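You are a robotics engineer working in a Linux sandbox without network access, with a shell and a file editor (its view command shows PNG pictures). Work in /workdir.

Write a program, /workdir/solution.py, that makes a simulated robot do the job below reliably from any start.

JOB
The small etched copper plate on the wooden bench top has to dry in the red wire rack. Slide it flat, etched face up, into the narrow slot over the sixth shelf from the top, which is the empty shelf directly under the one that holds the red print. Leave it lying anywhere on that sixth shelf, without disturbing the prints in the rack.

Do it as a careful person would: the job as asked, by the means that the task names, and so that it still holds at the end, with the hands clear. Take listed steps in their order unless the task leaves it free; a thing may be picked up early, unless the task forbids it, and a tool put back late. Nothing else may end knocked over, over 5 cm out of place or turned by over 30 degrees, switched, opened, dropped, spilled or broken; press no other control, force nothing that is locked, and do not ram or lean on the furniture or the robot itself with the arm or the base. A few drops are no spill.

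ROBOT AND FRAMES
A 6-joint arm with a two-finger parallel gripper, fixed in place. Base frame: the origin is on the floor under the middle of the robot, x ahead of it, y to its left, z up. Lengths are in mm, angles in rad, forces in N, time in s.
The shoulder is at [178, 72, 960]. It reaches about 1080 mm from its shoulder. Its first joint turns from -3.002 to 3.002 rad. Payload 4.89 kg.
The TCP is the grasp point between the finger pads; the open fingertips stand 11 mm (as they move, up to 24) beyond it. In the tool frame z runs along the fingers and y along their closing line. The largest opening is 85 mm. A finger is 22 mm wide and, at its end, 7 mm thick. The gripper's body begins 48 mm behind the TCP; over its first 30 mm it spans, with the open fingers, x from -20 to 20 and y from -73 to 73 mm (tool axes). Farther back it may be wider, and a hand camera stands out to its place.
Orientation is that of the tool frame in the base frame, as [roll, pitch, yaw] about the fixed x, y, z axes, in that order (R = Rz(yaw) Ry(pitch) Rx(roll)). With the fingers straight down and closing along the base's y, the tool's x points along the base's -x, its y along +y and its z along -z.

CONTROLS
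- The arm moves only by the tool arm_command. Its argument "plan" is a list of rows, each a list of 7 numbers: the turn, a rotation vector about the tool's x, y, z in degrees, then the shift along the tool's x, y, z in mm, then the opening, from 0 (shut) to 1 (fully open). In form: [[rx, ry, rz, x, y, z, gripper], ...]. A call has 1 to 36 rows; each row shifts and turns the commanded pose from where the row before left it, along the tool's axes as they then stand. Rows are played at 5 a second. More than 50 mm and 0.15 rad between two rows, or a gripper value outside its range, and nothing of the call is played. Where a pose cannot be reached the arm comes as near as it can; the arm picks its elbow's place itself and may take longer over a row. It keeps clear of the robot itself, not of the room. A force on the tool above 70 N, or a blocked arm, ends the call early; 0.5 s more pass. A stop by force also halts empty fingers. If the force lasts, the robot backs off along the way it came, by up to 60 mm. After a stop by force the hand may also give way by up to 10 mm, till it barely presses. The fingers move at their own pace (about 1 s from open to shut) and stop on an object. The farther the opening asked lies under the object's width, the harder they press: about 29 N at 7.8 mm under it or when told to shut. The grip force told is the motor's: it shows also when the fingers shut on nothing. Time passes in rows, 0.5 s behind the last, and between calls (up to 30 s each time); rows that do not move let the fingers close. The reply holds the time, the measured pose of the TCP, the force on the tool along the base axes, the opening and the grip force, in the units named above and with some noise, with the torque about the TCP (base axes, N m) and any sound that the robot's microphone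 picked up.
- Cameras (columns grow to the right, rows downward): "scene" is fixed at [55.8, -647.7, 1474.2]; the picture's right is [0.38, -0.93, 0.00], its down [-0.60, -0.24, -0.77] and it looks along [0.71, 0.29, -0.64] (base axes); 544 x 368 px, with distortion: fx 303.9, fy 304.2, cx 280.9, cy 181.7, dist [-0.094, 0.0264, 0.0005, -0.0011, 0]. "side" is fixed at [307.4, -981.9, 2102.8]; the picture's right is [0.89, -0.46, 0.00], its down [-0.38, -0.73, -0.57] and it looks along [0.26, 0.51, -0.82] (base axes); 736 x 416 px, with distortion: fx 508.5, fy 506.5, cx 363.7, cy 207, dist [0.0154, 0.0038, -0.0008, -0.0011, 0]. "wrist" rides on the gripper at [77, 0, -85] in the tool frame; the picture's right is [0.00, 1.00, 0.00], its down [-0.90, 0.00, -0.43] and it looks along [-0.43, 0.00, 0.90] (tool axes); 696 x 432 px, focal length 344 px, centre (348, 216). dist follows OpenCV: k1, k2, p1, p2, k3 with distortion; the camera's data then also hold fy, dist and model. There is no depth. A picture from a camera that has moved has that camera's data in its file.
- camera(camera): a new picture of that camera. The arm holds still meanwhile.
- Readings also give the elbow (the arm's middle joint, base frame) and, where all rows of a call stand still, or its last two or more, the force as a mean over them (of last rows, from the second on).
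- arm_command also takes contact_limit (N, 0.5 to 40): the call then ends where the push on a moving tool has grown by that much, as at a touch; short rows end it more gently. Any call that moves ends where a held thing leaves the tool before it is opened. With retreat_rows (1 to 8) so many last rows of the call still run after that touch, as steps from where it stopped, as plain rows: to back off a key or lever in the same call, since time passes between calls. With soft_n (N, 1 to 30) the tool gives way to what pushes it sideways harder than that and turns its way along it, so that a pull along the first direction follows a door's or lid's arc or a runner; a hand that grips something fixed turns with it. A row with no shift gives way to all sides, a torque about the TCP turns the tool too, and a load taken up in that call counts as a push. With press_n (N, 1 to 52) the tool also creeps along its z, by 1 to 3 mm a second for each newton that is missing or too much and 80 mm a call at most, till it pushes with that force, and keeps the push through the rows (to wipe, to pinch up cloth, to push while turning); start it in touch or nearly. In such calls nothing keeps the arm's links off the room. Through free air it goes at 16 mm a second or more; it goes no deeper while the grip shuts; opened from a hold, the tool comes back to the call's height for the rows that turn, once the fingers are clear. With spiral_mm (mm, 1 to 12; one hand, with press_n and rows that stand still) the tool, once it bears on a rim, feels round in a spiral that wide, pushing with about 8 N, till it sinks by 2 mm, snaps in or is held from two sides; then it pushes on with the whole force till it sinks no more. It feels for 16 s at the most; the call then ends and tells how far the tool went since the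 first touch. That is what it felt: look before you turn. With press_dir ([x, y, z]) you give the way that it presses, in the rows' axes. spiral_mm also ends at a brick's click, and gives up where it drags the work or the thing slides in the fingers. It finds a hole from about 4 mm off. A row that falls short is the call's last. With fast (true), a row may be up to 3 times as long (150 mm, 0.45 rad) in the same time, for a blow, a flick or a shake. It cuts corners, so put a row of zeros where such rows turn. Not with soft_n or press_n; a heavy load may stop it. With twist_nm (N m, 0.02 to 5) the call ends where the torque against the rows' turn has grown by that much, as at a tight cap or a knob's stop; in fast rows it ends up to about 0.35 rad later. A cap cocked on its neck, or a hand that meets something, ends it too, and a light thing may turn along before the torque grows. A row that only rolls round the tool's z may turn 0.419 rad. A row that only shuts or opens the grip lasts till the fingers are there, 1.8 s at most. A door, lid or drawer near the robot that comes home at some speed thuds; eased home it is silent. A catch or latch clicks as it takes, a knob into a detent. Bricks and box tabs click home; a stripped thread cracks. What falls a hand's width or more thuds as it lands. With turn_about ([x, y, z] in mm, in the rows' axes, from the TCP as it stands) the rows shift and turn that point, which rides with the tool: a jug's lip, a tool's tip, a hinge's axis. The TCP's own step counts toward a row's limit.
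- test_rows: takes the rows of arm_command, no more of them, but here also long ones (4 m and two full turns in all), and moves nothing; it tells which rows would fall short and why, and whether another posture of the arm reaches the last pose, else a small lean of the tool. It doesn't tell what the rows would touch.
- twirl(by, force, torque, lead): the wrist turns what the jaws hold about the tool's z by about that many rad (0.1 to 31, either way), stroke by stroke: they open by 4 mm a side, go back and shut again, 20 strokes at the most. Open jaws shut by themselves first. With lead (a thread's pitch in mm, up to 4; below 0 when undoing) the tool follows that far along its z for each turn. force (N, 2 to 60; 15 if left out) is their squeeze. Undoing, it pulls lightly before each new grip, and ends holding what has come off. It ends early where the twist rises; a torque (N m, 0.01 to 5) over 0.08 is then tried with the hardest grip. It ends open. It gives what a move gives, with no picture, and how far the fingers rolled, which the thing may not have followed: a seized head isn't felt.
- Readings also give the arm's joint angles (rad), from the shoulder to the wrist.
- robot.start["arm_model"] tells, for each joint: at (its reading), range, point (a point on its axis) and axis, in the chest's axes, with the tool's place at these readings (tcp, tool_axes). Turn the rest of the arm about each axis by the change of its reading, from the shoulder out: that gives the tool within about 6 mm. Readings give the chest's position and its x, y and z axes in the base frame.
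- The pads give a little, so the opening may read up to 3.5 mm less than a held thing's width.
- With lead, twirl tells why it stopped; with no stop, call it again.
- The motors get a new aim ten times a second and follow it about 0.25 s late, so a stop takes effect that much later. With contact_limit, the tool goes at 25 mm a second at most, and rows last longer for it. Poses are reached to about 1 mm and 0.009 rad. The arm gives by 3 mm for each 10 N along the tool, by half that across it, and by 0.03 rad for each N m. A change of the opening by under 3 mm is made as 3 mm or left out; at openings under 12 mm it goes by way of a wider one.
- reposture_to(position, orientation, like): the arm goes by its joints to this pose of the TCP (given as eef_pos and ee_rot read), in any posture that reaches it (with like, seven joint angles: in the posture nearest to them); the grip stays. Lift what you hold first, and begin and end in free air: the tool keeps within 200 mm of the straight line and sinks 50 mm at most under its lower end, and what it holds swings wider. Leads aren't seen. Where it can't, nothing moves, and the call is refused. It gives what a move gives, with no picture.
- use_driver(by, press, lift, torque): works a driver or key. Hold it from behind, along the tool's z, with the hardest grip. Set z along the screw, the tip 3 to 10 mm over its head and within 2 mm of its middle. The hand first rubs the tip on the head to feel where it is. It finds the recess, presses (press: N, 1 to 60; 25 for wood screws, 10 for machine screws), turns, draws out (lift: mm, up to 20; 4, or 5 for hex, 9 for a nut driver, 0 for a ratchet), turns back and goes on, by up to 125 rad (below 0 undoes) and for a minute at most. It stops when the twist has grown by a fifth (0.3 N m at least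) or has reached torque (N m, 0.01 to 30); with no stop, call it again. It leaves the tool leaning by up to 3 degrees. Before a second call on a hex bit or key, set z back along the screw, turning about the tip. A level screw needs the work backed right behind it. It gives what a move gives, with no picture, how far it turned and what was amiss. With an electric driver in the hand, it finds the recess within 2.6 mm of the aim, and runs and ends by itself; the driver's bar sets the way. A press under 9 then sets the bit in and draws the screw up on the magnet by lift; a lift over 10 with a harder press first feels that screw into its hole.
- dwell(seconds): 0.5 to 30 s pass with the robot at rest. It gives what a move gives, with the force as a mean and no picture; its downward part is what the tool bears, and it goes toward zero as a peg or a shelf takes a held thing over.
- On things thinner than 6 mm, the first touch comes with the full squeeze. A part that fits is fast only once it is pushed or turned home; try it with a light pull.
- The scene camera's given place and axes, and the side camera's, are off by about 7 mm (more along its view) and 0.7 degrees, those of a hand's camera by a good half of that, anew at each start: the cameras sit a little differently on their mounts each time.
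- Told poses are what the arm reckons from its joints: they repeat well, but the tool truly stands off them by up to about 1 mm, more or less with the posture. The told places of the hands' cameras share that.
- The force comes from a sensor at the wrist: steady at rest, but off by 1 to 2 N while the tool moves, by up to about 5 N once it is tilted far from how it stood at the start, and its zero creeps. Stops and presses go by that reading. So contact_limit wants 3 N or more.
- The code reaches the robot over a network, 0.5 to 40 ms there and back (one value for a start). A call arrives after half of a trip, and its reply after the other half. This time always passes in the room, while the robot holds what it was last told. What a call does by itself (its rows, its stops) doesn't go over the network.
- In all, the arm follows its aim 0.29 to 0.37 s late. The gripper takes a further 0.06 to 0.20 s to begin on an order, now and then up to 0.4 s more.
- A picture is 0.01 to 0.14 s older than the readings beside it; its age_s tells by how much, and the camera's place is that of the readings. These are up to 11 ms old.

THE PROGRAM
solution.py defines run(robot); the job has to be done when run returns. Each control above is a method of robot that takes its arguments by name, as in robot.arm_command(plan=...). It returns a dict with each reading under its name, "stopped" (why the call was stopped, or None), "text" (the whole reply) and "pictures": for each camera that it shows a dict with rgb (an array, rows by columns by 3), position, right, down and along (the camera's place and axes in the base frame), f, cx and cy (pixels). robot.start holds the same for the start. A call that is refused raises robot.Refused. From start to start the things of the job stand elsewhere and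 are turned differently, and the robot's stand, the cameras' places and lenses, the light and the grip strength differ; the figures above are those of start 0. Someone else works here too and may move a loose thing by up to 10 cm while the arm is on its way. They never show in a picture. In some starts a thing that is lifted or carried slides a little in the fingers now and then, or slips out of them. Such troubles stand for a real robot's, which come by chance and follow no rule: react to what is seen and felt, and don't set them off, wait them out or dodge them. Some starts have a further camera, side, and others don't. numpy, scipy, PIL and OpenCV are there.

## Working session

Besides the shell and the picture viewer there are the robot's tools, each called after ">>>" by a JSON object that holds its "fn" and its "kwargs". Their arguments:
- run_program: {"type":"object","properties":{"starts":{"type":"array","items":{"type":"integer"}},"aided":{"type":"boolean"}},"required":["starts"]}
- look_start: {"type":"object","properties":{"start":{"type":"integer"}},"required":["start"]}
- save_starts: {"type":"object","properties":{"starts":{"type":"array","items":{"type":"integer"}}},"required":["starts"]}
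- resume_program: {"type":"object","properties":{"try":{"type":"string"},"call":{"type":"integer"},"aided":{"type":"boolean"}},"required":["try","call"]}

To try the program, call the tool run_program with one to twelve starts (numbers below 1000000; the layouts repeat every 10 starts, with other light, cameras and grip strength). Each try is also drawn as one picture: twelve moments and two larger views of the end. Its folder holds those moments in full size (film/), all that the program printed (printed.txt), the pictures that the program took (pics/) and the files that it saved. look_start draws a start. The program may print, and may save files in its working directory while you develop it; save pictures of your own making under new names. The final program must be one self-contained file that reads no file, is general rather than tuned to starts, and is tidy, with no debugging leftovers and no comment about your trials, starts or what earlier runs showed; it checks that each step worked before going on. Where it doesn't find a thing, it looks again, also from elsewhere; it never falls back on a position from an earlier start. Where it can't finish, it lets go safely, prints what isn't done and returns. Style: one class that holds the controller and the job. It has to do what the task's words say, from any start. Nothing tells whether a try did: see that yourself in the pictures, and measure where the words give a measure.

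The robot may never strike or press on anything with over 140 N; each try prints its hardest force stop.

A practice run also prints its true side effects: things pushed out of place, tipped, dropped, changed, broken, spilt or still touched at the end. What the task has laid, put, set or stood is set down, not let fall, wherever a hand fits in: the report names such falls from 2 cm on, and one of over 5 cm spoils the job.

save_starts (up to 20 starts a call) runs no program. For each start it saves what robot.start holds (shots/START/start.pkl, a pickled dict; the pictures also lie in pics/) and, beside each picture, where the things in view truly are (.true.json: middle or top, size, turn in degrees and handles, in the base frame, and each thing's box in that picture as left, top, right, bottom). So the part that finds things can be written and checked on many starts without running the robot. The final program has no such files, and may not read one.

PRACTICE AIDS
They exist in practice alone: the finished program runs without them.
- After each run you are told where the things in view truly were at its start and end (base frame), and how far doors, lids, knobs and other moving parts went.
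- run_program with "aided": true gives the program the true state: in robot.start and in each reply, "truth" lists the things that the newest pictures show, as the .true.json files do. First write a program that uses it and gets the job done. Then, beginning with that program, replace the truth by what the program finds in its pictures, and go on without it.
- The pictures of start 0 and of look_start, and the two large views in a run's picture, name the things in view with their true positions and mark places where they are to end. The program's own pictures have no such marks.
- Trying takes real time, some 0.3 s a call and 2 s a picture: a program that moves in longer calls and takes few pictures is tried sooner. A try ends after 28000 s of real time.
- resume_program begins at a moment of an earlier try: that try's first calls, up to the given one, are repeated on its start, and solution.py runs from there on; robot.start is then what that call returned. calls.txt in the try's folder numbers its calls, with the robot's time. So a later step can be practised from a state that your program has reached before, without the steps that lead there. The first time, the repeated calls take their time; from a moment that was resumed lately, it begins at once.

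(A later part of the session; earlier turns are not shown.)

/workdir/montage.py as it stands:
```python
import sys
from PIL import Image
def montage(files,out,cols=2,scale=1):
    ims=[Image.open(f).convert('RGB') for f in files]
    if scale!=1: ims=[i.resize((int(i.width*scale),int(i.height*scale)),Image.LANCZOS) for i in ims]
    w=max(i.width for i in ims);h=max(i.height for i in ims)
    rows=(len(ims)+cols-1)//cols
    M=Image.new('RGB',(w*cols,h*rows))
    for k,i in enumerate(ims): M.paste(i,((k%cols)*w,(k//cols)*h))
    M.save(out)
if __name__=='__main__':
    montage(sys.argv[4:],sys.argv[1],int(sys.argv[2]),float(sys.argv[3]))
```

```bash
cd /workdir; mkdir -p dev; cat > dev/base.py <<'E'
import numpy as np, cv2, pickle
from scipy.spatial.transform import Rotation as Rot
np.set_printoptions(precision=2, suppress=True, linewidth=160)
def unit(v):
    v=np.asarray(v,float); return v/np.linalg.norm(v)
def Rz(a): return Rot.from_euler('z',a).as_matrix()
def frame(z,x):
    z=unit(z); x=np.asarray(x,float); x=unit(x-z*(x@z)); return np.column_stack([x,np.cross(z,x),z])
def down(yaw): return Rz(yaw)@np.diag([-1.,1,-1])
class B:
    def __init__(s,robot):
        s.r=robot; s.last=robot.start; s.g=min(1,robot.start['grip_width']/85); s.n=0; s.log=[]
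    @property
    def p(s): return np.array(s.last['eef_pos'],float)
    @property
    def R(s): return Rot.from_euler('xyz',s.last['ee_rot']).as_matrix()
    def rows(s,way,g=None,step=45,turn=0.14):
        g=s.g if g is None else g
        p,R=s.p,s.R; out=[]
        for q,S in way:
            q=np.asarray(q,float); S=R if S is None else S
            rv=Rot.from_matrix(R.T@S).as_rotvec()
            n=max(1,int(np.ceil(max(np.linalg.norm(q-p)/step,np.linalg.norm(rv)/turn))))
            d=(q-p)/n; dR=Rot.from_rotvec(rv/n).as_matrix()
            for i in range(n):
                out.append([*map(float,np.degrees(rv/n)),*map(float,R.T@d),float(g)]); R=R@dR
            p=q
        return out
    def cmd(s,rows,tag='',**kw):
        for i in range(0,len(rows),36):
            s.last=s.r.arm_command(plan=rows[i:i+36],**kw)
            s.g=rows[i:i+36][-1][6]
            if s.last['stopped']: break
        s.show(tag); return s.last
    def show(s,tag):
        l=s.last
        print(tag,'t',l['time'],'p',l['eef_pos'],'r',l['ee_rot'],'F',l['contact_force'],'T',l['wrist_torque'],'w',l['grip_width'],l['finger_force'],'q',l['joint angles'],'STOP' if l['stopped'] else '',l['stopped'] or '')
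    def go(s,p,R=None,g=None,step=45,turn=0.14,tag='',**kw):
        return s.cmd(s.rows([(p,R)],g,step,turn),tag,**kw)
    def pic(s,cam='wrist',tag=''):
        r=s.r.camera(camera=cam); s.last=r if 'eef_pos' in r else s.last
        d=dict(r['pictures'][cam]); d['truth']=r.get('truth'); d['p']=s.p; d['R']=s.R; d['tag']=tag; d['cam']=cam; d['w']=s.last['grip_width']
        s.log.append(d); pickle.dump(s.log,open('log.pkl','wb'))
        for t in r.get('truth') or []:
            if 'plate'in t['name'] and 'etched' in t['name']: print('   truth',t['centre'],t['yaw'],t['tilt'],t['foot_top_z'])
        return d
E
cat > dev/e1.py <<'E'
def run(robot):
    b=B(robot)
    print(robot.start.keys())
    r=b.go([400,-450,1200],down(0),tag='a'); print(r['text']); print(r.keys(), r['pictures'].keys())
    b.pic()
    print(robot.camera(camera='wrist')['text'])
    b.go([560,-600,1150],down(-0.5),tag='b'); b.pic()
    b.go([600,-600,1150],down(0),tag='b'); b.pic()
    yaw=np.radians(64-90)
    c=np.array([517,-641,0.])
    b.go(c+[0,0,960],down(yaw),g=0.6,tag='c'); b.pic(); b.pic('scene')
    r=b.go(c+[0,0,885],None,step=4,contact_limit=4,tag='touch'); print(r['text']); b.pic(); b.pic('scene')
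    r=b.cmd([[0,0,0,0,0,0,b.g]]*5,press_n=10,tag='press'); print(r['text'])
    r=b.go(b.p+[0,80,0],None,step=8,press_n=10,tag='drag'); print(r['text']); b.pic()
    r=b.go(b.p+[0,0,0],down(0),step=8,turn=0.05,press_n=10,tag='turn'); b.pic()
    r=b.go(b.p+[-40,60,0],None,step=8,press_n=10,tag='drag'); b.pic()
    b.go(b.p+[0,0,100],None,tag='up'); b.pic()
    b.go([400,-400,1150],down(0),g=1)
    print(robot.test_rows(plan=b.rows([([420,0,1150],frame([1,0,-0.45],[0,0,-1]))]))['text'])
    b.go([400,0,1200],down(0))
    b.go([450,50,1150],frame([1,0,-0.45],[0,0,-1]),tag='rack'); b.pic(); b.pic('side'); b.pic('scene')
    b.go([450,50,1300],frame([1,0,-0.45],[0,0,-1]),tag='rack'); b.pic()
    b.go([550,50,1050],frame([1,0,-0.45],[0,0,-1]),tag='rack'); b.pic()
E
cat dev/base.py dev/e1.py > solution.py
```

```text
(no output)
```

>>> {"fn": "run_program", "kwargs": {"starts": [0], "aided": true}}

```text
start 0: the program ran to its end; ended at 31 s after 33 calls; force stops 0; side effects: none; picture: runs/003_start0/film.png
truly, at the start (base frame, mm): etched plate middle [517.0, -641.0, 881.0], turned 64.0 degrees
truly, at the end (base frame, mm): etched plate middle [473.0, -539.0, 881.0], turned 66.0 degrees; drying rack sixth leaf top top [870.0, 20.0, 979.0], turned -90.0 degrees; mounted print middle [830.0, 22.0, 1150.0], turned -87.0 degrees; mounted print middle [830.0, -56.0, 1065.0], turned -83.0 degrees; mounted print middle [830.0, 71.0, 895.0], turned -96.0 degrees; drying rack fifth leaf middle [878.0, 20.0, 1060.0], turned to -0.0 degrees (shut 0.0, open 40.0); drying rack sixth leaf middle [878.0, 20.0, 975.0], turned to -0.0 degrees (shut 0.0, open 40.0); drying rack fourth leaf middle [878.0, 20.0, 1145.0], turned to -0.0 degrees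 (shut 0.0, open 40.0); drying rack seventh leaf middle [878.0, 20.0, 890.0], turned to -0.0 degrees (shut 0.0, open 40.0); drying rack third leaf middle [878.0, 20.0, 1230.0], turned to -0.0 degrees (shut 0.0, open 40.0); mounted print middle [830.0, -46.0, 1320.0], turned -88.0 degrees; drying rack eighth leaf middle [878.0, 20.0, 805.0], turned to -0.0 degrees (shut 0.0, open 40.0); drying rack second leaf middle [878.0, 20.0, 1315.0], turned to -0.0 degrees (shut 0.0, open 40.0)
truly, parts that move: left hot plate heat dial turns from 210 (shut) to 0 (open) degrees: 210 at the start, 210 to 210 on the way, 210 at the end; right hot plate heat dial turns from 210 (shut) to 0 (open) degrees: 210 at the start, 210 to 210 on the way, 210 at the end; print bench proofs drawer slides from 0 (shut) to 466 (open) mm: 0 at the start, 0 to 0 on the way, 0 at the end; brayer roller turns from 0 (shut) to 360 (open) degrees: -0.5 at the start, -0.5 to -0.5 on the way, -0.5 at the end; print bench mount card drawer slides from 0 (shut) to 466 (open) mm: 0 at the start, 0 to 0 on the way, 0 at the end; drying rack fourth leaf turns from 0 (shut) to 40 (open) degrees: -0 at the start, -0 to -0 on the way, -0 at the end; drying rack third leaf turns from 0 (shut) to 40 (open) degrees: -0 at the start, -0 to -0 on the way, -0 at the end; drying rack fifth leaf turns from 0 (shut) to 40 (open) degrees: -0 at the start, -0 to -0 on the way, -0 at the end
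002], [0.0, 1.0, -0.0002], [-0.0002, 0.0002, 1.0]]
drag t 14.9 p [517.0, -562.4, 903.8] r [-3.14, 0.003, 2.691] F [1.2, -0.8, 9.1] T [0.07, -0.01, 0.03] w 49.6 0.1 q [-1.075, 0.635, 0.0, 1.346, 1.984, 1.569, -0.623]  
time: 14.9
eef_pos: [517.0, -562.4, 903.8]
ee_rot: [-3.14, 0.003, 2.691]
contact_force: [1.2, -0.8, 9.1]
wrist_torque: [0.07, -0.01, 0.03]
grip_width: 49.6
finger_force: 0.1
joint angles: [-1.075, 0.635, 0.0, 1.346, 1.984, 1.569, -0.623]
elbow: [186.0, -218.0, 1302.1]
joints allow a turn about the tool's z of: [3.665, -2.443]
chest position: [-0.2, 0.3, 960.2]
chest axes: [[1.0, 0.0, 0.0002], [0.0, 1.0, -0.0002], [-0.0002, 0.0002, 1.0]]
   truth [511.0, -585.0, 881.0] 64.0 0 [880.0, 883.0]
turn t 17.5 p [516.9, -562.0, 903.4] r [3.137, 0.003, 3.128] F [1.1, -0.2, 10.1] T [0.11, 0.02, -0.16] w 52.1 1.9 q [-1.077, 0.637, 0.0, 1.342, 1.976, 1.564, -1.061]  
   truth [511.0, -585.0, 881.0] 65.0 0 [880.0, 883.0]
drag t 20.1 p [477.3, -504.4, 903.1] r [-3.131, 0.004, -3.142] F [2.9, -3.1, 9.5] T [-0.23, 0.04, 0.07] w 52.4 3.3 q [-1.086, 0.482, 0.0, 1.602, 2.094, 1.573, -1.086]  
   truth [473.0, -539.0, 881.0] 66.0 0 [880.0, 883.0]
up t 21.4 p [476.4, -504.1, 998.7] r [3.137, -0.002, -3.142] F [0.1, -0.2, -0.2] T [0.02, 0.04, -0.01] w 51.7 0.0 q [-1.087, 0.4, 0.0, 1.457, 1.85, 1.571, -1.087]  
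   truth [473.0, -539.0, 881.0] 66.0 0 [880.0, 883.0]
 t 23.0 p [400.1, -400.4, 1149.5] r [3.14, 0.002, -3.141] F [-0.2, -0.1, 0.0] T [0.03, -0.04, -0.01] w 85.1 0.0 q [-1.126, 0.038, 0.0, 1.513, 1.552, 1.567, -1.126]  
every row is in reach
 t 25.6 p [401.1, 0.2, 1201.3] r [3.138, 0.0, -3.141] F [-0.5, -0.2, 0.5] T [0.03, -0.08, -0.02] w 85.1 0.0 q [-0.407, -0.405, 0.0, 1.737, 1.332, 1.567, -0.405]  
rack t 28.0 p [450.1, 49.8, 1149.8] r [-3.133, 1.15, -3.138] F [3.8, 0.2, 2.7] T [-0.09, 0.59, -0.01] w 85.1 0.0 q [-0.565, -0.831, 0.0, 2.623, 2.876, 1.066, -0.255]  
   truth [473.0, -539.0, 881.0] 66.0 0 [880.0, 883.0]
   truth [473.0, -539.0, 881.0] 66.0 0 [880.0, 883.0]
   truth [473.0, -539.0, 881.0] 66.0 0 [880.0, 883.0]
rack t 29.4 p [450.2, 49.1, 1300.6] r [-3.136, 1.147, -3.141] F [4.0, 0.0, 2.1] T [-0.07, 0.54, 0.02] w 85.1 0.1 q [-0.571, -0.843, 0.0, 2.236, 2.473, 1.061, -0.258]  
   truth [473.0, -539.0, 881.0] 66.0 0 [880.0, 883.0]
rack t 31.3 p [549.9, 52.2, 1049.7] r [-3.135, 1.147, -3.133] F [3.7, 0.1, 2.5] T [-0.09, 0.57, 0.0] w 85.1 0.2 q [-0.319, -0.052, 0.0, 2.602, 3.677, 1.279, -0.14]  
   truth [473.0, -539.0, 881.0] 66.0 0 [880.0, 883.0]
```

```bash
cd /workdir; ls runs/003_start0 runs/003_start0/pics; head -c 3500 runs/003_start0/printed.txt; cat runs/003_start0/calls.txt | cut -c1-150 | head -20
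```

```text
runs/003_start0:
calls.txt
film
film.png
log.pkl
pics
printed.txt
solution.py

runs/003_start0/pics:
000_scene.json
000_scene.png
000_side.json
000_side.png
000_wrist.json
000_wrist.png
002_wrist.json
002_wrist.png
003_wrist.json
003_wrist.png
005_wrist.json
005_wrist.png
007_wrist.json
007_wrist.png
010_wrist.json
010_wrist.png
011_scene.json
011_scene.png
013_wrist.json
013_wrist.png
014_scene.json
014_scene.png
017_wrist.json
017_wrist.png
020_wrist.json
020_wrist.png
022_wrist.json
022_wrist.png
024_wrist.json
024_wrist.png
030_wrist.json
030_wrist.png
031_side.json
031_side.png
032_scene.json
032_scene.png
034_wrist.json
034_wrist.png
036_wrist.json
036_wrist.png
dict_keys(['stopped', 'text', 'time', 'eef_pos', 'ee_rot', 'contact_force', 'wrist_torque', 'grip_width', 'finger_force', 'joint angles', 'elbow', 'chest position', 'chest axes', 'truth', 'pictures', 'arm_model'])
a t 1.2 p [399.8, -450.3, 1200.5] r [3.138, 0.002, -3.14] F [-0.2, -0.3, 0.0] T [0.05, -0.02, -0.01] w 85.1 0.0 q [-1.166, 0.145, 0.0, 1.267, 1.41, 1.569, -1.166]  
time: 1.2
eef_pos: [399.8, -450.3, 1200.5]
ee_rot: [3.138, 0.002, -3.14]
contact_force: [-0.2, -0.3, 0.0]
wrist_torque: [0.05, -0.02, -0.01]
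grip_width: 85.1
finger_force: 0.0
joint angles: [-1.166, 0.145, 0.0, 1.267, 1.41, 1.569, -1.166]
elbow: [91.0, -54.1, 1380.9]
joints allow a turn about the tool's z of: [4.189, -1.745]
chest position: [-0.1, 0.0, 960.2]
chest axes: [[1.0, -0.0001, 0.0], [0.0001, 1.0, 0.0], [0.0, 0.0, 1.0]]
dict_keys(['stopped', 'text', 'time', 'eef_pos', 'ee_rot', 'contact_force', 'wrist_torque', 'grip_width', 'finger_force', 'joint angles', 'elbow', "joints allow a turn about the tool's z of", 'chest position', 'chest axes', 'truth', 'pictures']) dict_keys([])
   truth [517.0, -641.0, 881.0] 64.0 0 [880.0, 883.0]
taken
b t 2.9 p [559.6, -600.6, 1149.8] r [-3.137, -0.006, 2.637] F [-0.6, -0.4, 0.2] T [0.06, -0.1, -0.01] w 85.1 0.0 q [-1.047, 0.789, 0.0, 0.438, 1.225, 1.578, -0.543]  
   truth [517.0, -641.0, 881.0] 64.0 0 [880.0, 883.0]
b t 4.3 p [599.9, -599.1, 1150.7] r [-3.134, 0.004, -3.14] F [-0.1, -0.3, 0.4] T [0.06, -0.02, -0.01] w 85.1 0.0 q [-1.004, 0.993, 0.0, 0.042, 1.044, 1.571, -1.005]  
   truth [517.0, -641.0, 881.0] 64.0 0 [880.0, 883.0]
c t 6.2 p [517.3, -640.5, 959.0] r [3.135, 0.002, 2.686] F [-0.4, 0.1, 0.9] T [-0.01, -0.07, -0.01] w 51.1 0.1 q [-1.124, 0.75, 0.0, 0.997, 1.745, 1.564, -0.668]  
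   truth [517.0, -641.0, 881.0] 64.0 0 [880.0, 883.0]
   truth [517.0, -641.0, 881.0] 64.0 0 [880.0, 883.0]
touch t 10.0 p [517.3, -641.6, 904.0] r [3.136, 0.002, 2.686] F [-0.4, 0.1, 1.3] T [0.01, -0.04, 0.0] w 51.1 0.0 q [-1.124, 0.789, 0.0, 1.075, 1.862, 1.566, -0.668] STOP stopped in row 16: the force on the tool changed by as much as was asked; the commanded pose now lies on the row's line, as far along as the tool got
time: 10.0
eef_pos: [517.3, -641.6, 904.0]
ee_rot: [3.136, 0.002, 2.686]
contact_force: [-0.4, 0.1, 1.3]
wrist_torque: [0.01, -0.04, 0.0]
grip_width: 51.1
finger_force: 0.0
joint angles: [-1.124, 0.789, 0.0, 1.075, 1.862, 1.566, -0.668]
elbow: [196.0, -268.9, 1260.0]
joints allow a turn about the tool's z of: [3.665, -2.269]
chest position: [-0.1, 0.1, 960.2]
chest axes: [[1.0, 0.0, 0.0], [0.0, 1.0, 0.0], [0.0, 0.0, 1.0]]
stopped in row 16: the force on the tool changed by as much as was asked; the commanded pose now lies on the row's line, as far along as the tool got
   truth [517.0, -641.0, 881.0] 64.0 0 [880.0, 883.0]
   truth [517.0, -641.0, 881.0] 64.0 0 [880.0, 883.0]
press t 11.7 p [517.1, -642.0, 903.6] r [3.138, 0.004, 2.686] F [-1.4, 0.8, 9.9] T [0.06, -0.01, -0.01] w 52.1 1.3 q [-1.124, 0.789, 0.0, 1.077, 1.866, 1.566, -0.668]  
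time: 11.7
eef_pos: [517.1, -642.0, 903.6]
ee_rot: [3.138, 0.004, 2.686]
contact_force: [-1.4, 0.8, 9.9]
mean force: [-1.18, 0.72, 8.11]
wrist_torque: [0.06, -0.01, -0.01]
grip_width: 52.1
finger_force: 1.3
joint angles: [-1.124, 0.789, 0.0, 1.077, 1.866, 1.566, -0.668]
elbow: [197.0, -268.9, 1259.2]
joints allow a turn about the tool's z of: [3.665, -2.269]
chest position: [-0.3, 0.3, 960.2]
chest axes: [[1.0, 0.0, 0.0002], [0.0, 1.0, -0.0002], [-0.0002, 0.0002, 1.0]]
drag t 1 1.2 s arm_command
2 1.2 s camera
3 1.3 s camera
4 2.9 s arm_command
5 2.9 s camera
6 4.3 s arm_command
7 4.3 s camera
8 6.2 s arm_command
9 6.2 s camera
10 6.2 s camera
11 10.0 s arm_command
12 10.1 s camera
13 10.1 s camera
14 11.7 s arm_command
15 14.9 s arm_command
16 14.9 s camera
17 17.5 s arm_command
18 17.5 s camera
19 20.1 s arm_command
20 20.2 s camera
```

View /workdir/runs/003_start0/film.png

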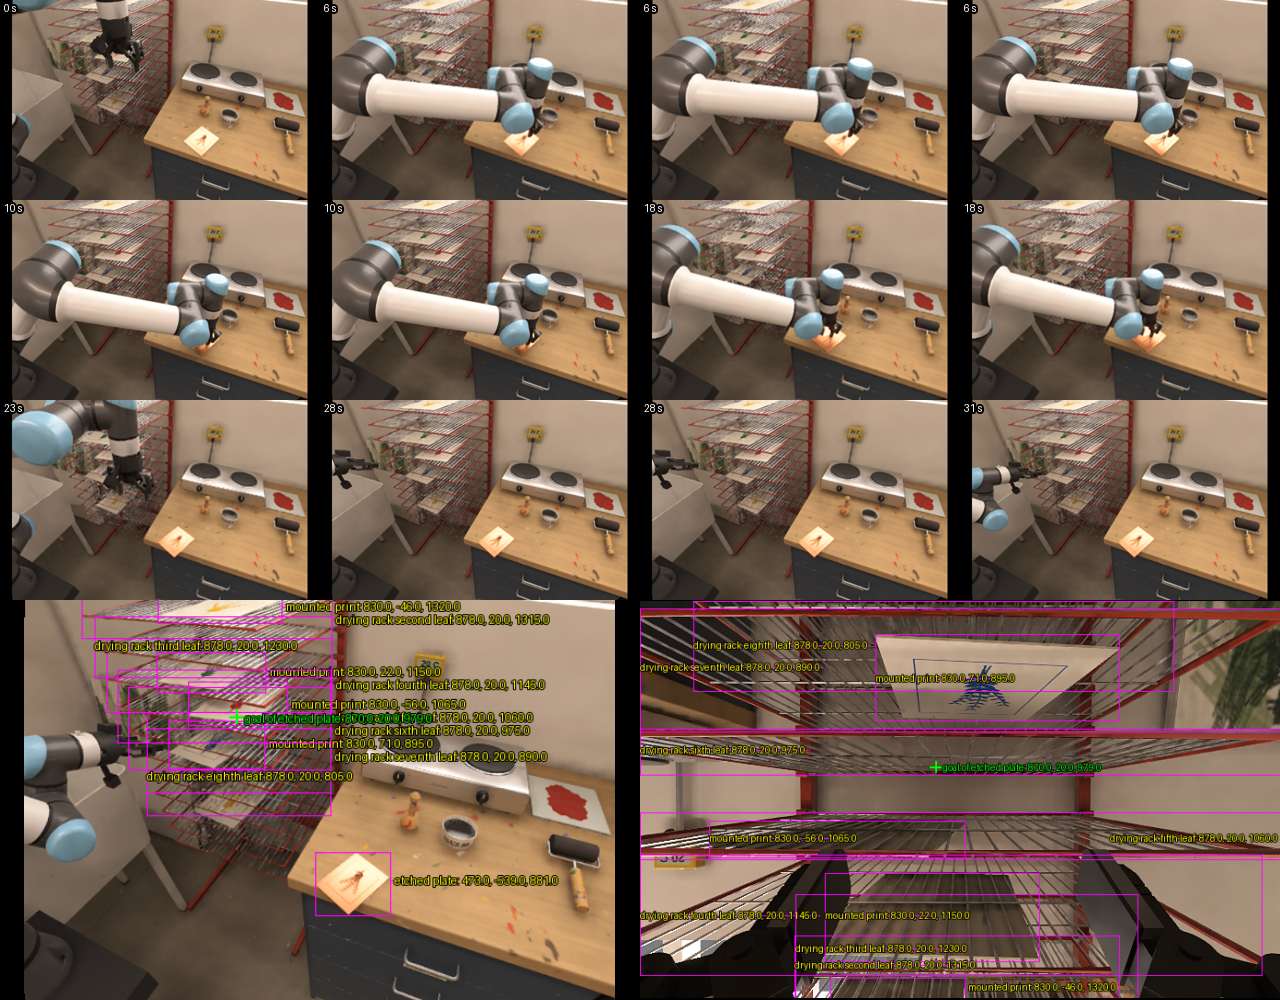

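```bash
cd /workdir; R=runs/003_start0/pics; python3 montage.py pics/m.png 2 1 $R/{002,005,007,010,013,022}_wrist.png; python3 montage.py pics/m2.png 2 1 $R/{030,034,036}_wrist.png $R/031_side.png
```

```text
(no output)
```

View /workdir/pics/m.png

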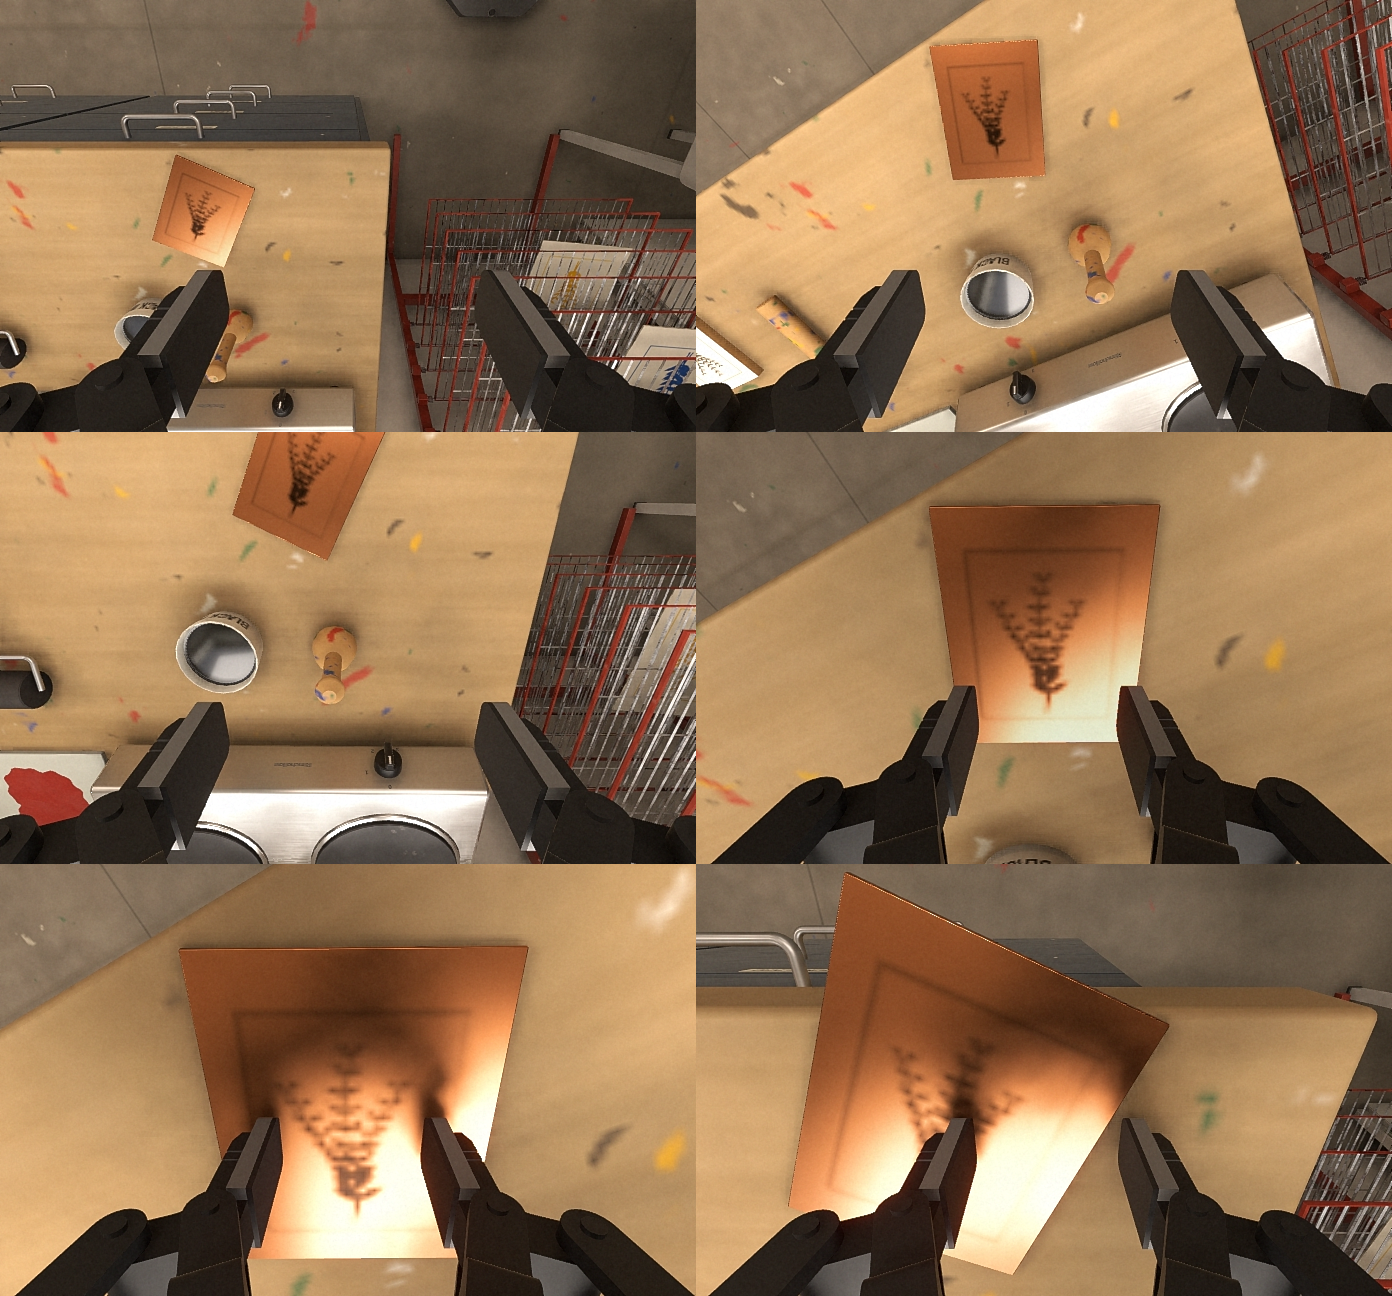

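View /workdir/pics/m2.png

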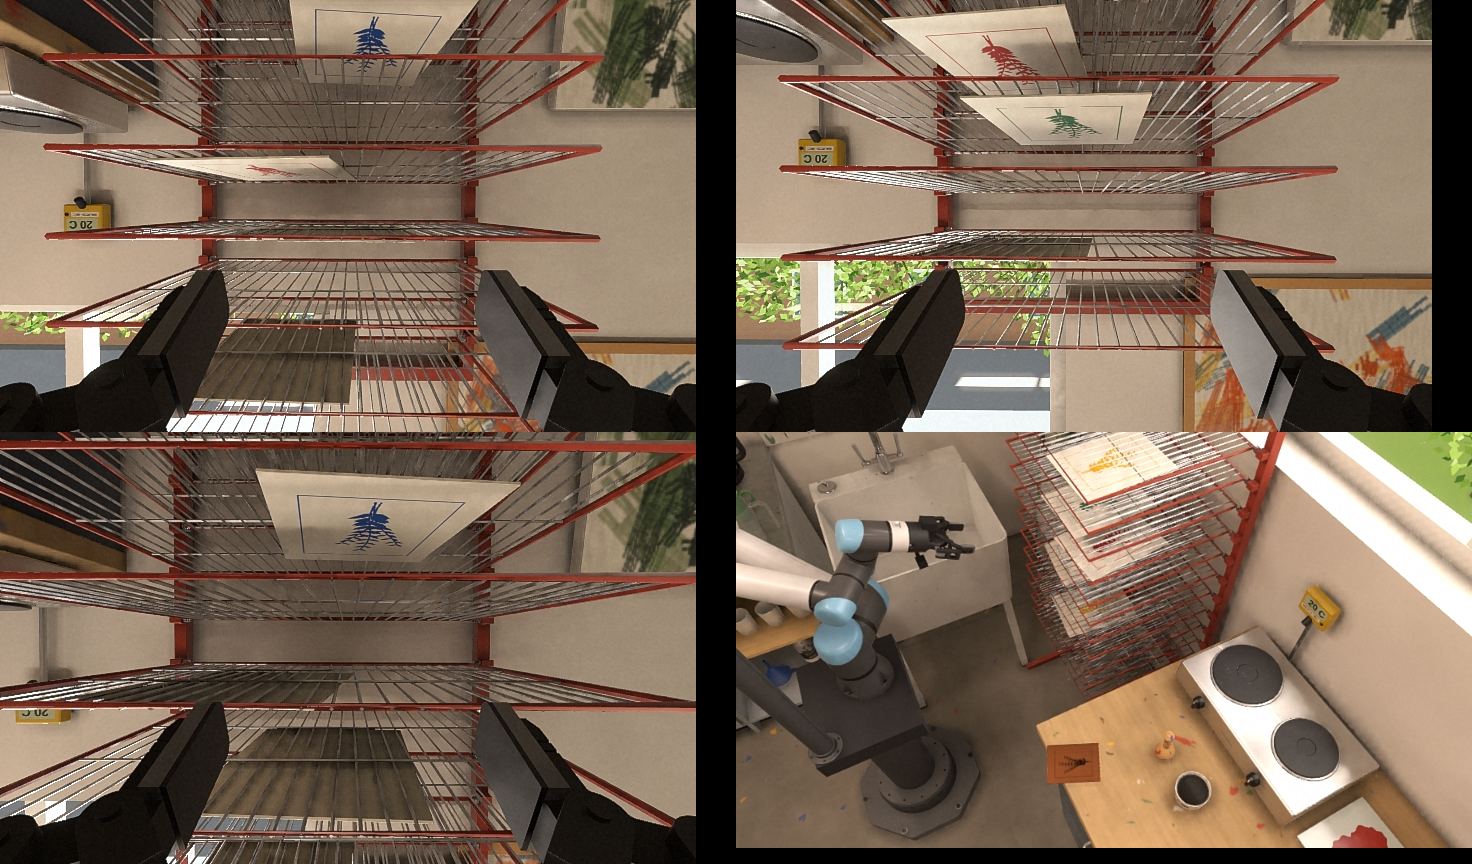

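```bash
cd /workdir; cat > dev/e2.py <<'E'
def plate(b):
    d=b.pic()
    for t in d['truth']:
        if t['name']=='etched plate': return np.array(t['centre']),t['yaw']
def run(robot):
    b=B(robot)
    b.go([540,-560,1000],down(0))
    sgn=1
    for g,F,step in [(0.6,20,8),(0.6,35,8),(0.6,5,8),(0.0,10,8),(0.0,25,8),(0.95,20,8),(0.6,20,3),(0.3,20,16)]:
        c,yaw=plate(b)
        print('=== g',g,'F',F,'step',step)
        a=np.radians(yaw-90); a=(a+np.pi/2)%np.pi-np.pi/2
        b.go([c[0],c[1],915],down(a),g=g); b.cmd([[0]*6+[g]]*4)
        b.go([c[0],c[1],880],None,step=4,contact_limit=4,tag='touch')
        b.cmd([[0,0,0,0,0,0,b.g]]*8,press_n=F,tag='press')
        p0=b.p
        b.go(b.p+[0,80*sgn,0],None,step=step,press_n=F,tag='drag')
        c1,y1=plate(b); print('RES tool',b.p-p0,'plate',c1-c,y1-yaw)
        b.go(b.p,down(a+0.3*sgn),turn=0.04,press_n=F,tag='turn')
        c2,y2=plate(b); print('RES turn',c2-c1,y2-y1,'of',17*sgn)
        b.go(b.p+[0,0,60],None,tag='up')
        sgn=-sgn
E
cat dev/base.py dev/e2.py > solution.py
```

```text
(no output)
```

>>> {"fn": "run_program", "kwargs": {"starts": [5], "aided": true}}

```text
start 5: the program ran to its end; ended at 108 s after 81 calls; force stops 0; side effects: none; picture: runs/004_start5/film.png
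truly, at the start (base frame, mm): etched plate middle [566.0, -555.0, 881.0], turned -118.0 degrees
truly, at the end (base frame, mm): etched plate middle [579.0, -607.0, 881.0], turned -120.0 degrees; ink dauber middle [594.0, -694.0, 935.0], turned -117.0 degrees; black ink pot middle [600.0, -790.0, 900.0], turned -90.0 degrees; left hot plate heat dial middle [824.0, -555.0, 923.0], turned to 210.0 degrees (shut 210.0, open 0.0); right hot plate heat dial middle [824.0, -785.0, 923.0], turned to 210.0 degrees (shut 210.0, open 0.0); print bench proofs drawer middle [730.0, -752.0, 711.0], slid to 0.0 (shut 0.0, open 466.0); hot plate middle [965.0, -670.0, 922.0], turned -90.0 degrees; brayer middle [656.0, -1010.0, 893.0], turned -90.0 degrees; brayer roller middle [740.0, -1010.0, 902.0], turned to -0.5 degrees (shut 0.0, open 360.0)
truly, parts that move: left hot plate heat dial turns from 210 (shut) to 0 (open) degrees: 210 at the start, 210 to 210 on the way, 210 at the end; right hot plate heat dial turns from 210 (shut) to 0 (open) degrees: 210 at the start, 210 to 210 on the way, 210 at the end; print bench proofs drawer slides from 0 (shut) to 466 (open) mm: 0 at the start, 0 to 0 on the way, 0 at the end; print bench mount card drawer slides from 0 (shut) to 466 (open) mm: 0 at the start, 0 to 0 on the way, 0 at the end; brayer roller turns from 0 (shut) to 360 (open) degrees: -0.5 at the start, -0.5 to -0.5 on the way, -0.5 at the end
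609] F [-0.8, 1.1, 3.3] T [0.02, 0.0, 0.02] w 47.9 0.7 q [-0.974, 0.674, 0.0, 1.285, 1.976, 1.588, -0.44] STOP stopped in row 6: the held thing left the tool; the commanded pose is now the measured one
   truth [577.0, -534.0, 881.0] -121.0 0 [880.0, 883.0]
RES tool [0.5 8.1 1.6] plate [-1.  6.  0.] 0.0
turn t 95.3 p [580.8, -533.4, 903.0] r [3.14, 0.005, 2.892] F [3.2, 2.1, 22.1] T [0.29, 0.01, -0.27] w 49.5 5.8 q [-0.979, 0.684, 0.0, 1.264, 1.951, 1.566, -0.73]  
   truth [576.0, -534.0, 881.0] -121.0 0 [880.0, 883.0]
RES turn [-1.  0.  0.] 0.0 of 17
up t 96.3 p [579.4, -532.8, 951.1] r [-3.138, 0.002, 2.899] F [0.1, 0.1, -0.7] T [-0.04, 0.01, -0.01] w 51.2 0.0 q [-0.979, 0.641, 0.0, 1.21, 1.854, 1.571, -0.737] STOP stopped in row 2: the held thing left the tool; the commanded pose is now the measured one
   truth [576.0, -534.0, 881.0] -121.0 0 [880.0, 883.0]
=== g 0.3 F 20 step 16
 t 97.5 p [576.1, -534.0, 915.8] r [-3.14, 0.0, 2.602] F [0.3, 0.0, 0.1] T [-0.02, 0.04, 0.03] w 25.1 0.1 q [-0.983, 0.667, 0.0, 1.26, 1.927, 1.573, -0.443]  
 t 99.0 p [576.1, -534.0, 915.4] r [-3.14, 0.0, 2.602] F [0.0, -0.1, 0.3] T [0.0, 0.0, 0.03] w 25.1 0.1 q [-0.983, 0.667, 0.0, 1.26, 1.929, 1.573, -0.445]  
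touch t 100.5 p [576.0, -533.7, 906.2] r [-3.14, 0.0, 2.602] F [0.1, -0.7, 1.1] T [0.05, -0.06, 0.02] w 25.1 0.1 q [-0.984, 0.674, 0.0, 1.272, 1.946, 1.573, -0.445] STOP stopped in row 5: the force on the tool changed by as much as was asked; the commanded pose now lies on the row's line, as far along as the tool got
press t 102.7 p [575.9, -533.8, 906.0] r [-3.14, 0.004, 2.604] F [-2.0, 2.5, 19.6] T [0.21, 0.03, 0.02] w 26.1 1.9 q [-0.984, 0.675, 0.0, 1.272, 1.951, 1.571, -0.445]  
drag t 105.1 p [575.9, -613.2, 905.7] r [3.14, 0.001, 2.599] F [-2.4, 4.9, 20.4] T [0.24, 0.09, 0.03] w 24.8 6.5 q [-1.04, 0.824, 0.0, 1.009, 1.833, 1.569, -0.497]  
   truth [579.0, -607.0, 881.0] -120.0 0 [880.0, 883.0]
RES tool [  0.  -79.4  -0.3] plate [  3. -73.   0.] 1.0
turn t 107.4 p [575.8, -615.2, 905.8] r [-3.133, 0.007, 2.307] F [-0.1, -0.8, 21.4] T [-0.01, 0.26, 0.14] w 23.1 2.2 q [-1.038, 0.824, 0.0, 1.009, 1.841, 1.578, -0.204]  
   truth [579.0, -607.0, 881.0] -120.0 0 [880.0, 883.0]
RES turn [0. 0. 0.] 0.0 of -17
up t 108.3 p [575.4, -613.7, 953.8] r [-3.136, -0.004, 2.306] F [0.4, 0.5, -0.5] T [-0.08, 0.06, -0.01] w 25.7 0.0 q [-1.038, 0.796, 0.0, 0.93, 1.726, 1.576, -0.202] STOP stopped in row 2: the held thing left the tool; the commanded pose is now the measured one
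```

```bash
cd /workdir; grep -E "===|RES|^drag|^turn|^touch|^press" runs/004_start5/printed.txt | sed -E 's/q \[[^]]*\]//' | cut -c1-200
```

```text
=== g 0.6 F 20 step 8
touch t 7.3 p [566.2, -555.4, 903.1] r [-3.138, 0.0, 2.651] F [0.8, -0.5, 0.9] T [-0.01, 0.13, 0.0] w 51.2 0.1  STOP stopped in row 6: the force on the tool changed by as much as was asked; the comman
press t 10.3 p [566.7, -555.1, 902.4] r [-3.14, 0.009, 2.653] F [1.3, 2.0, 23.2] T [0.22, 0.21, -0.02] w 52.1 6.2   
drag t 13.9 p [567.3, -476.4, 901.1] r [-3.127, 0.012, 2.653] F [3.2, -1.6, 18.1] T [0.01, 0.17, -0.02] w 57.8 6.4   
RES tool [ 0.6 78.7 -1.3] plate [-5. 62.  0.] 0.0
turn t 17.2 p [566.8, -475.9, 901.6] r [3.128, 0.0, 2.948] F [0.2, -0.4, 12.8] T [-0.11, -0.05, -0.01] w 52.8 0.0   
RES turn [0. 0. 0.] 0.0 of 17
=== g 0.6 F 35 step 8
touch t 22.6 p [560.7, -493.0, 903.1] r [3.14, 0.0, 2.655] F [0.4, -0.1, 0.8] T [-0.04, 0.01, 0.02] w 50.8 0.1  STOP stopped in row 5: the force on the tool changed by as much as was asked; the comman
press t 26.3 p [561.5, -495.1, 897.8] r [-3.137, 0.007, 2.653] F [-0.8, -1.3, 25.1] T [0.06, 0.05, 0.0] w 59.7 13.1   
drag t 29.0 p [563.1, -571.4, 867.1] r [3.131, 0.009, 2.653] F [-0.3, 11.9, 32.7] T [0.54, -0.1, -0.06] w 88.1 0.0   
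RES tool [  1.6 -76.3 -30.7] plate [  7. -57.   0.] 2.0
turn t 31.3 p [561.0, -574.7, 866.5] r [3.124, 0.01, 2.384] F [-7.1, 3.9, 35.4] T [0.88, -0.66, 0.93] w 88.1 0.0   
RES turn [ 0. -2.  0.] -2.0 of -17
=== g 0.6 F 5 step 8
touch t 36.6 p [568.3, -551.9, 903.0] r [-3.141, -0.002, 2.655] F [0.2, -0.2, 1.2] T [0.0, 0.01, 0.01] w 50.8 0.5  STOP stopped in row 5: the force on the tool changed by as much as was asked; the com
press t 38.9 p [568.3, -552.0, 902.9] r [-3.141, 0.0, 2.655] F [-0.5, 0.8, 6.2] T [0.04, 0.0, 0.0] w 51.2 0.1   
drag t 41.5 p [569.0, -473.0, 903.0] r [-3.135, 0.002, 2.655] F [0.3, -3.1, 5.4] T [-0.1, 0.09, 0.02] w 51.5 1.4   
RES tool [ 0.7 79.   0.1] plate [ 1. 58.  0.] 0.0
turn t 43.8 p [567.6, -471.9, 903.3] r [3.136, 0.002, 2.944] F [-1.2, 1.3, 4.2] T [-0.2, 0.2, -0.06] w 51.2 0.8   
RES turn [0. 0. 0.] 1.0 of 17
=== g 0.0 F 10 step 8
touch t 49.1 p [569.3, -494.2, 906.4] r [-3.138, -0.005, 2.671] F [0.4, 0.9, 1.2] T [-0.18, 0.02, 0.0] w 0.0 18.7  STOP stopped in row 5: the force on the tool changed by as much as was asked; the com
press t 51.4 p [569.3, -494.2, 906.3] r [-3.138, -0.004, 2.671] F [-1.2, 2.8, 10.6] T [-0.15, 0.01, 0.0] w 0.0 18.6   
drag t 54.2 p [569.8, -573.5, 906.2] r [3.141, -0.002, 2.672] F [-0.3, 5.3, 9.5] T [-0.09, -0.13, 0.03] w 0.0 18.8   
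RES tool [  0.5 -79.3  -0.1] plate [  0. -79.   0.] -1.0
turn t 56.5 p [569.2, -575.4, 906.1] r [-3.135, 0.002, 2.372] F [-2.2, -0.2, 9.7] T [-0.13, 0.05, 0.05] w 0.0 19.0   
RES turn [0. 0. 0.] 0.0 of -17
=== g 0.0 F 25 step 8
touch t 61.9 p [568.9, -573.6, 906.3] r [3.138, -0.002, 2.651] F [0.3, 0.0, 0.1] T [-0.03, 0.03, 0.02] w 0.0 18.6  STOP stopped in row 5: the force on the tool changed by as much as was asked; the com
press t 64.2 p [568.9, -573.5, 906.1] r [3.14, 0.002, 2.651] F [-2.2, 5.1, 24.4] T [0.06, 0.18, 0.02] w 0.0 18.6   
drag t 66.8 p [568.9, -496.5, 905.9] r [-3.133, 0.005, 2.653] F [-1.4, -7.5, 24.2] T [-0.01, 0.08, 0.05] w 0.0 18.7   
RES tool [ 0.  77.  -0.2] plate [ 1. 77.  0.] 0.0
turn t 69.1 p [569.6, -493.9, 906.0] r [-3.142, 0.003, 2.949] F [-0.7, -1.4, 25.6] T [0.08, 0.15, -0.12] w 0.0 18.8   
RES turn [0. 0. 0.] 0.0 of 17
=== g 0.95 F 20 step 8
touch t 75.0 p [570.3, -495.8, 894.7] r [3.14, -0.004, 2.649] F [0.8, 0.2, 1.8] T [-0.04, 0.04, 0.02] w 81.5 1.1  STOP stopped in row 8: the force on the tool changed by as much as was asked; the comm
press t 78.0 p [570.2, -496.6, 890.9] r [-3.14, 0.002, 2.653] F [0.1, -0.6, 14.3] T [0.05, -0.04, 0.01] w 88.1 6.3   
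drag t 80.3 p [571.2, -551.8, 892.9] r [3.115, -0.002, 2.655] F [0.6, -3.2, 2.7] T [0.18, -0.12, -0.04] w 81.8 1.9  STOP stopped in row 9: the held thing left the tool; the commanded pose is now the m
RES tool [  1.  -55.2   2. ] plate [  4. -48.   0.] 0.0
turn t 83.2 p [571.6, -553.1, 891.3] r [-3.129, 0.009, 2.365] F [-0.6, -4.9, 20.4] T [-0.11, 0.26, 0.37] w 83.5 14.3   
RES turn [3. 2. 0.] -2.0 of -17
=== g 0.6 F 20 step 3
touch t 88.5 p [578.0, -539.9, 903.3] r [-3.141, 0.002, 2.602] F [0.9, -0.1, 0.1] T [-0.03, 0.07, -0.01] w 51.2 0.5  STOP stopped in row 5: the force on the tool changed by as much as was asked; the c
press t 91.4 p [578.5, -540.3, 902.4] r [3.14, 0.003, 2.604] F [0.9, 1.3, 20.5] T [0.18, 0.14, -0.03] w 50.8 5.9   
drag t 93.0 p [579.0, -532.2, 904.0] r [-3.119, 0.009, 2.609] F [-0.8, 1.1, 3.3] T [0.02, 0.0, 0.02] w 47.9 0.7  STOP stopped in row 6: the held thing left the tool; the commanded pose is now the meas
RES tool [0.5 8.1 1.6] plate [-1.  6.  0.] 0.0
turn t 95.3 p [580.8, -533.4, 903.0] r [3.14, 0.005, 2.892] F [3.2, 2.1, 22.1] T [0.29, 0.01, -0.27] w 49.5 5.8   
RES turn [-1.  0.  0.] 0.0 of 17
=== g 0.3 F 20 step 16
touch t 100.5 p [576.0, -533.7, 906.2] r [-3.14, 0.0, 2.602] F [0.1, -0.7, 1.1] T [0.05, -0.06, 0.02] w 25.1 0.1  STOP stopped in row 5: the force on the tool changed by as much as was asked; the comm
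press t 102.7 p [575.9, -533.8, 906.0] r [-3.14, 0.004, 2.604] F [-2.0, 2.5, 19.6] T [0.21, 0.03, 0.02] w 26.1 1.9   
drag t 105.1 p [575.9, -613.2, 905.7] r [3.14, 0.001, 2.599] F [-2.4, 4.9, 20.4] T [0.24, 0.09, 0.03] w 24.8 6.5   
RES tool [  0.  -79.4  -0.3] plate [  3. -73.   0.] 1.0
turn t 107.4 p [575.8, -615.2, 905.8] r [-3.133, 0.007, 2.307] F [-0.1, -0.8, 21.4] T [-0.01, 0.26, 0.14] w 23.1 2.2   
RES turn [0. 0. 0.] 0.0 of -17
```

```bash
cd /workdir; cat > dev/tools.py <<'E'
import numpy as np, cv2, pickle, json
from PIL import Image
def project(c,P):
    P=np.asarray(P,float)-c['position']
    x=P@np.array(c['right']);y=P@np.array(c['down']);z=P@np.array(c['along'])
    z=np.where(z<1,np.nan,z); x=x/z;y=y/z
    if 'dist' in c:
        k1,k2,p1,p2,k3=c['dist'];r=x*x+y*y;s=1+k1*r+k2*r*r+k3*r**3
        x,y=x*s+2*p1*x*y+p2*(r+2*x*x),y*s+p1*(r+2*y*y)+2*p2*x*y
    return np.stack([c['cx']+c['f']*x,c['cy']+c.get('fy',c['f'])*y],-1)
def rect(c,x0,x1,y0,y1,z,res=1.,T=None):
    X,Y=np.meshgrid(np.arange(x1,x0,-res),np.arange(y1,y0,-res),indexing='ij')
    P=np.stack([X,Y,np.full_like(X,z)],-1)
    if T is not None: P=P@T.T
    uv=np.nan_to_num(project(c,P),nan=-9).astype(np.float32)
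    return cv2.remap(c['rgb'],uv[...,0]-.5,uv[...,1]-.5,cv2.INTER_LINEAR)
def grid(im,x0,x1,y0,y1,res=1.,d=100):
    im=im.copy()
    for x in np.arange(np.ceil(x0/d)*d,x1,d):
        r=int((x1-x)/res); cv2.line(im,(0,r),(im.shape[1],r),(0,255,255),1); cv2.putText(im,str(int(x)),(2,r-2),0,.4,(0,255,0))
    for y in np.arange(np.ceil(y0/d)*d,y1,d):
        r=int((y1-y)/res); cv2.line(im,(r,0),(r,im.shape[0]),(0,255,255),1); cv2.putText(im,str(int(y)),(r+2,12),0,.4,(0,255,0))
    return im
def save(ims,out,cols=2):
    ims=[np.dstack([i]*3) if i.ndim==2 else i for i in ims]
    h=max(i.shape[0] for i in ims);w=max(i.shape[1] for i in ims)
    M=np.zeros((h*((len(ims)+cols-1)//cols),w*cols,3),np.uint8)
    for k,i in enumerate(ims): M[k//cols*h:k//cols*h+i.shape[0],k%cols*w:k%cols*w+i.shape[1]]=i
    Image.fromarray(M).save(out)
E
cd dev; python3 -c "
from tools import *
from scipy.spatial.transform import Rotation as Rot
ims=[]
for s,a in [(0,0),(1,0),(2,-45),(3,45),(4,0),(5,0),(6,-45),(7,0),(8,-45),(9,0)]:
    d=pickle.load(open(f'../shots/{s}/start.pkl','rb'))
    cam='side' if s not in (2,6,5,7,9,0) else 'wrist'
    T=Rot.from_euler('z',a,degrees=True).as_matrix()
    ims.append(grid(rect(d['pictures'][cam],300,950,-950,-200,880,1.6,T),300,950,-950,-200,1.6))
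save(ims,'../pics/m.png',4)
"
```

```text
(no output)
```

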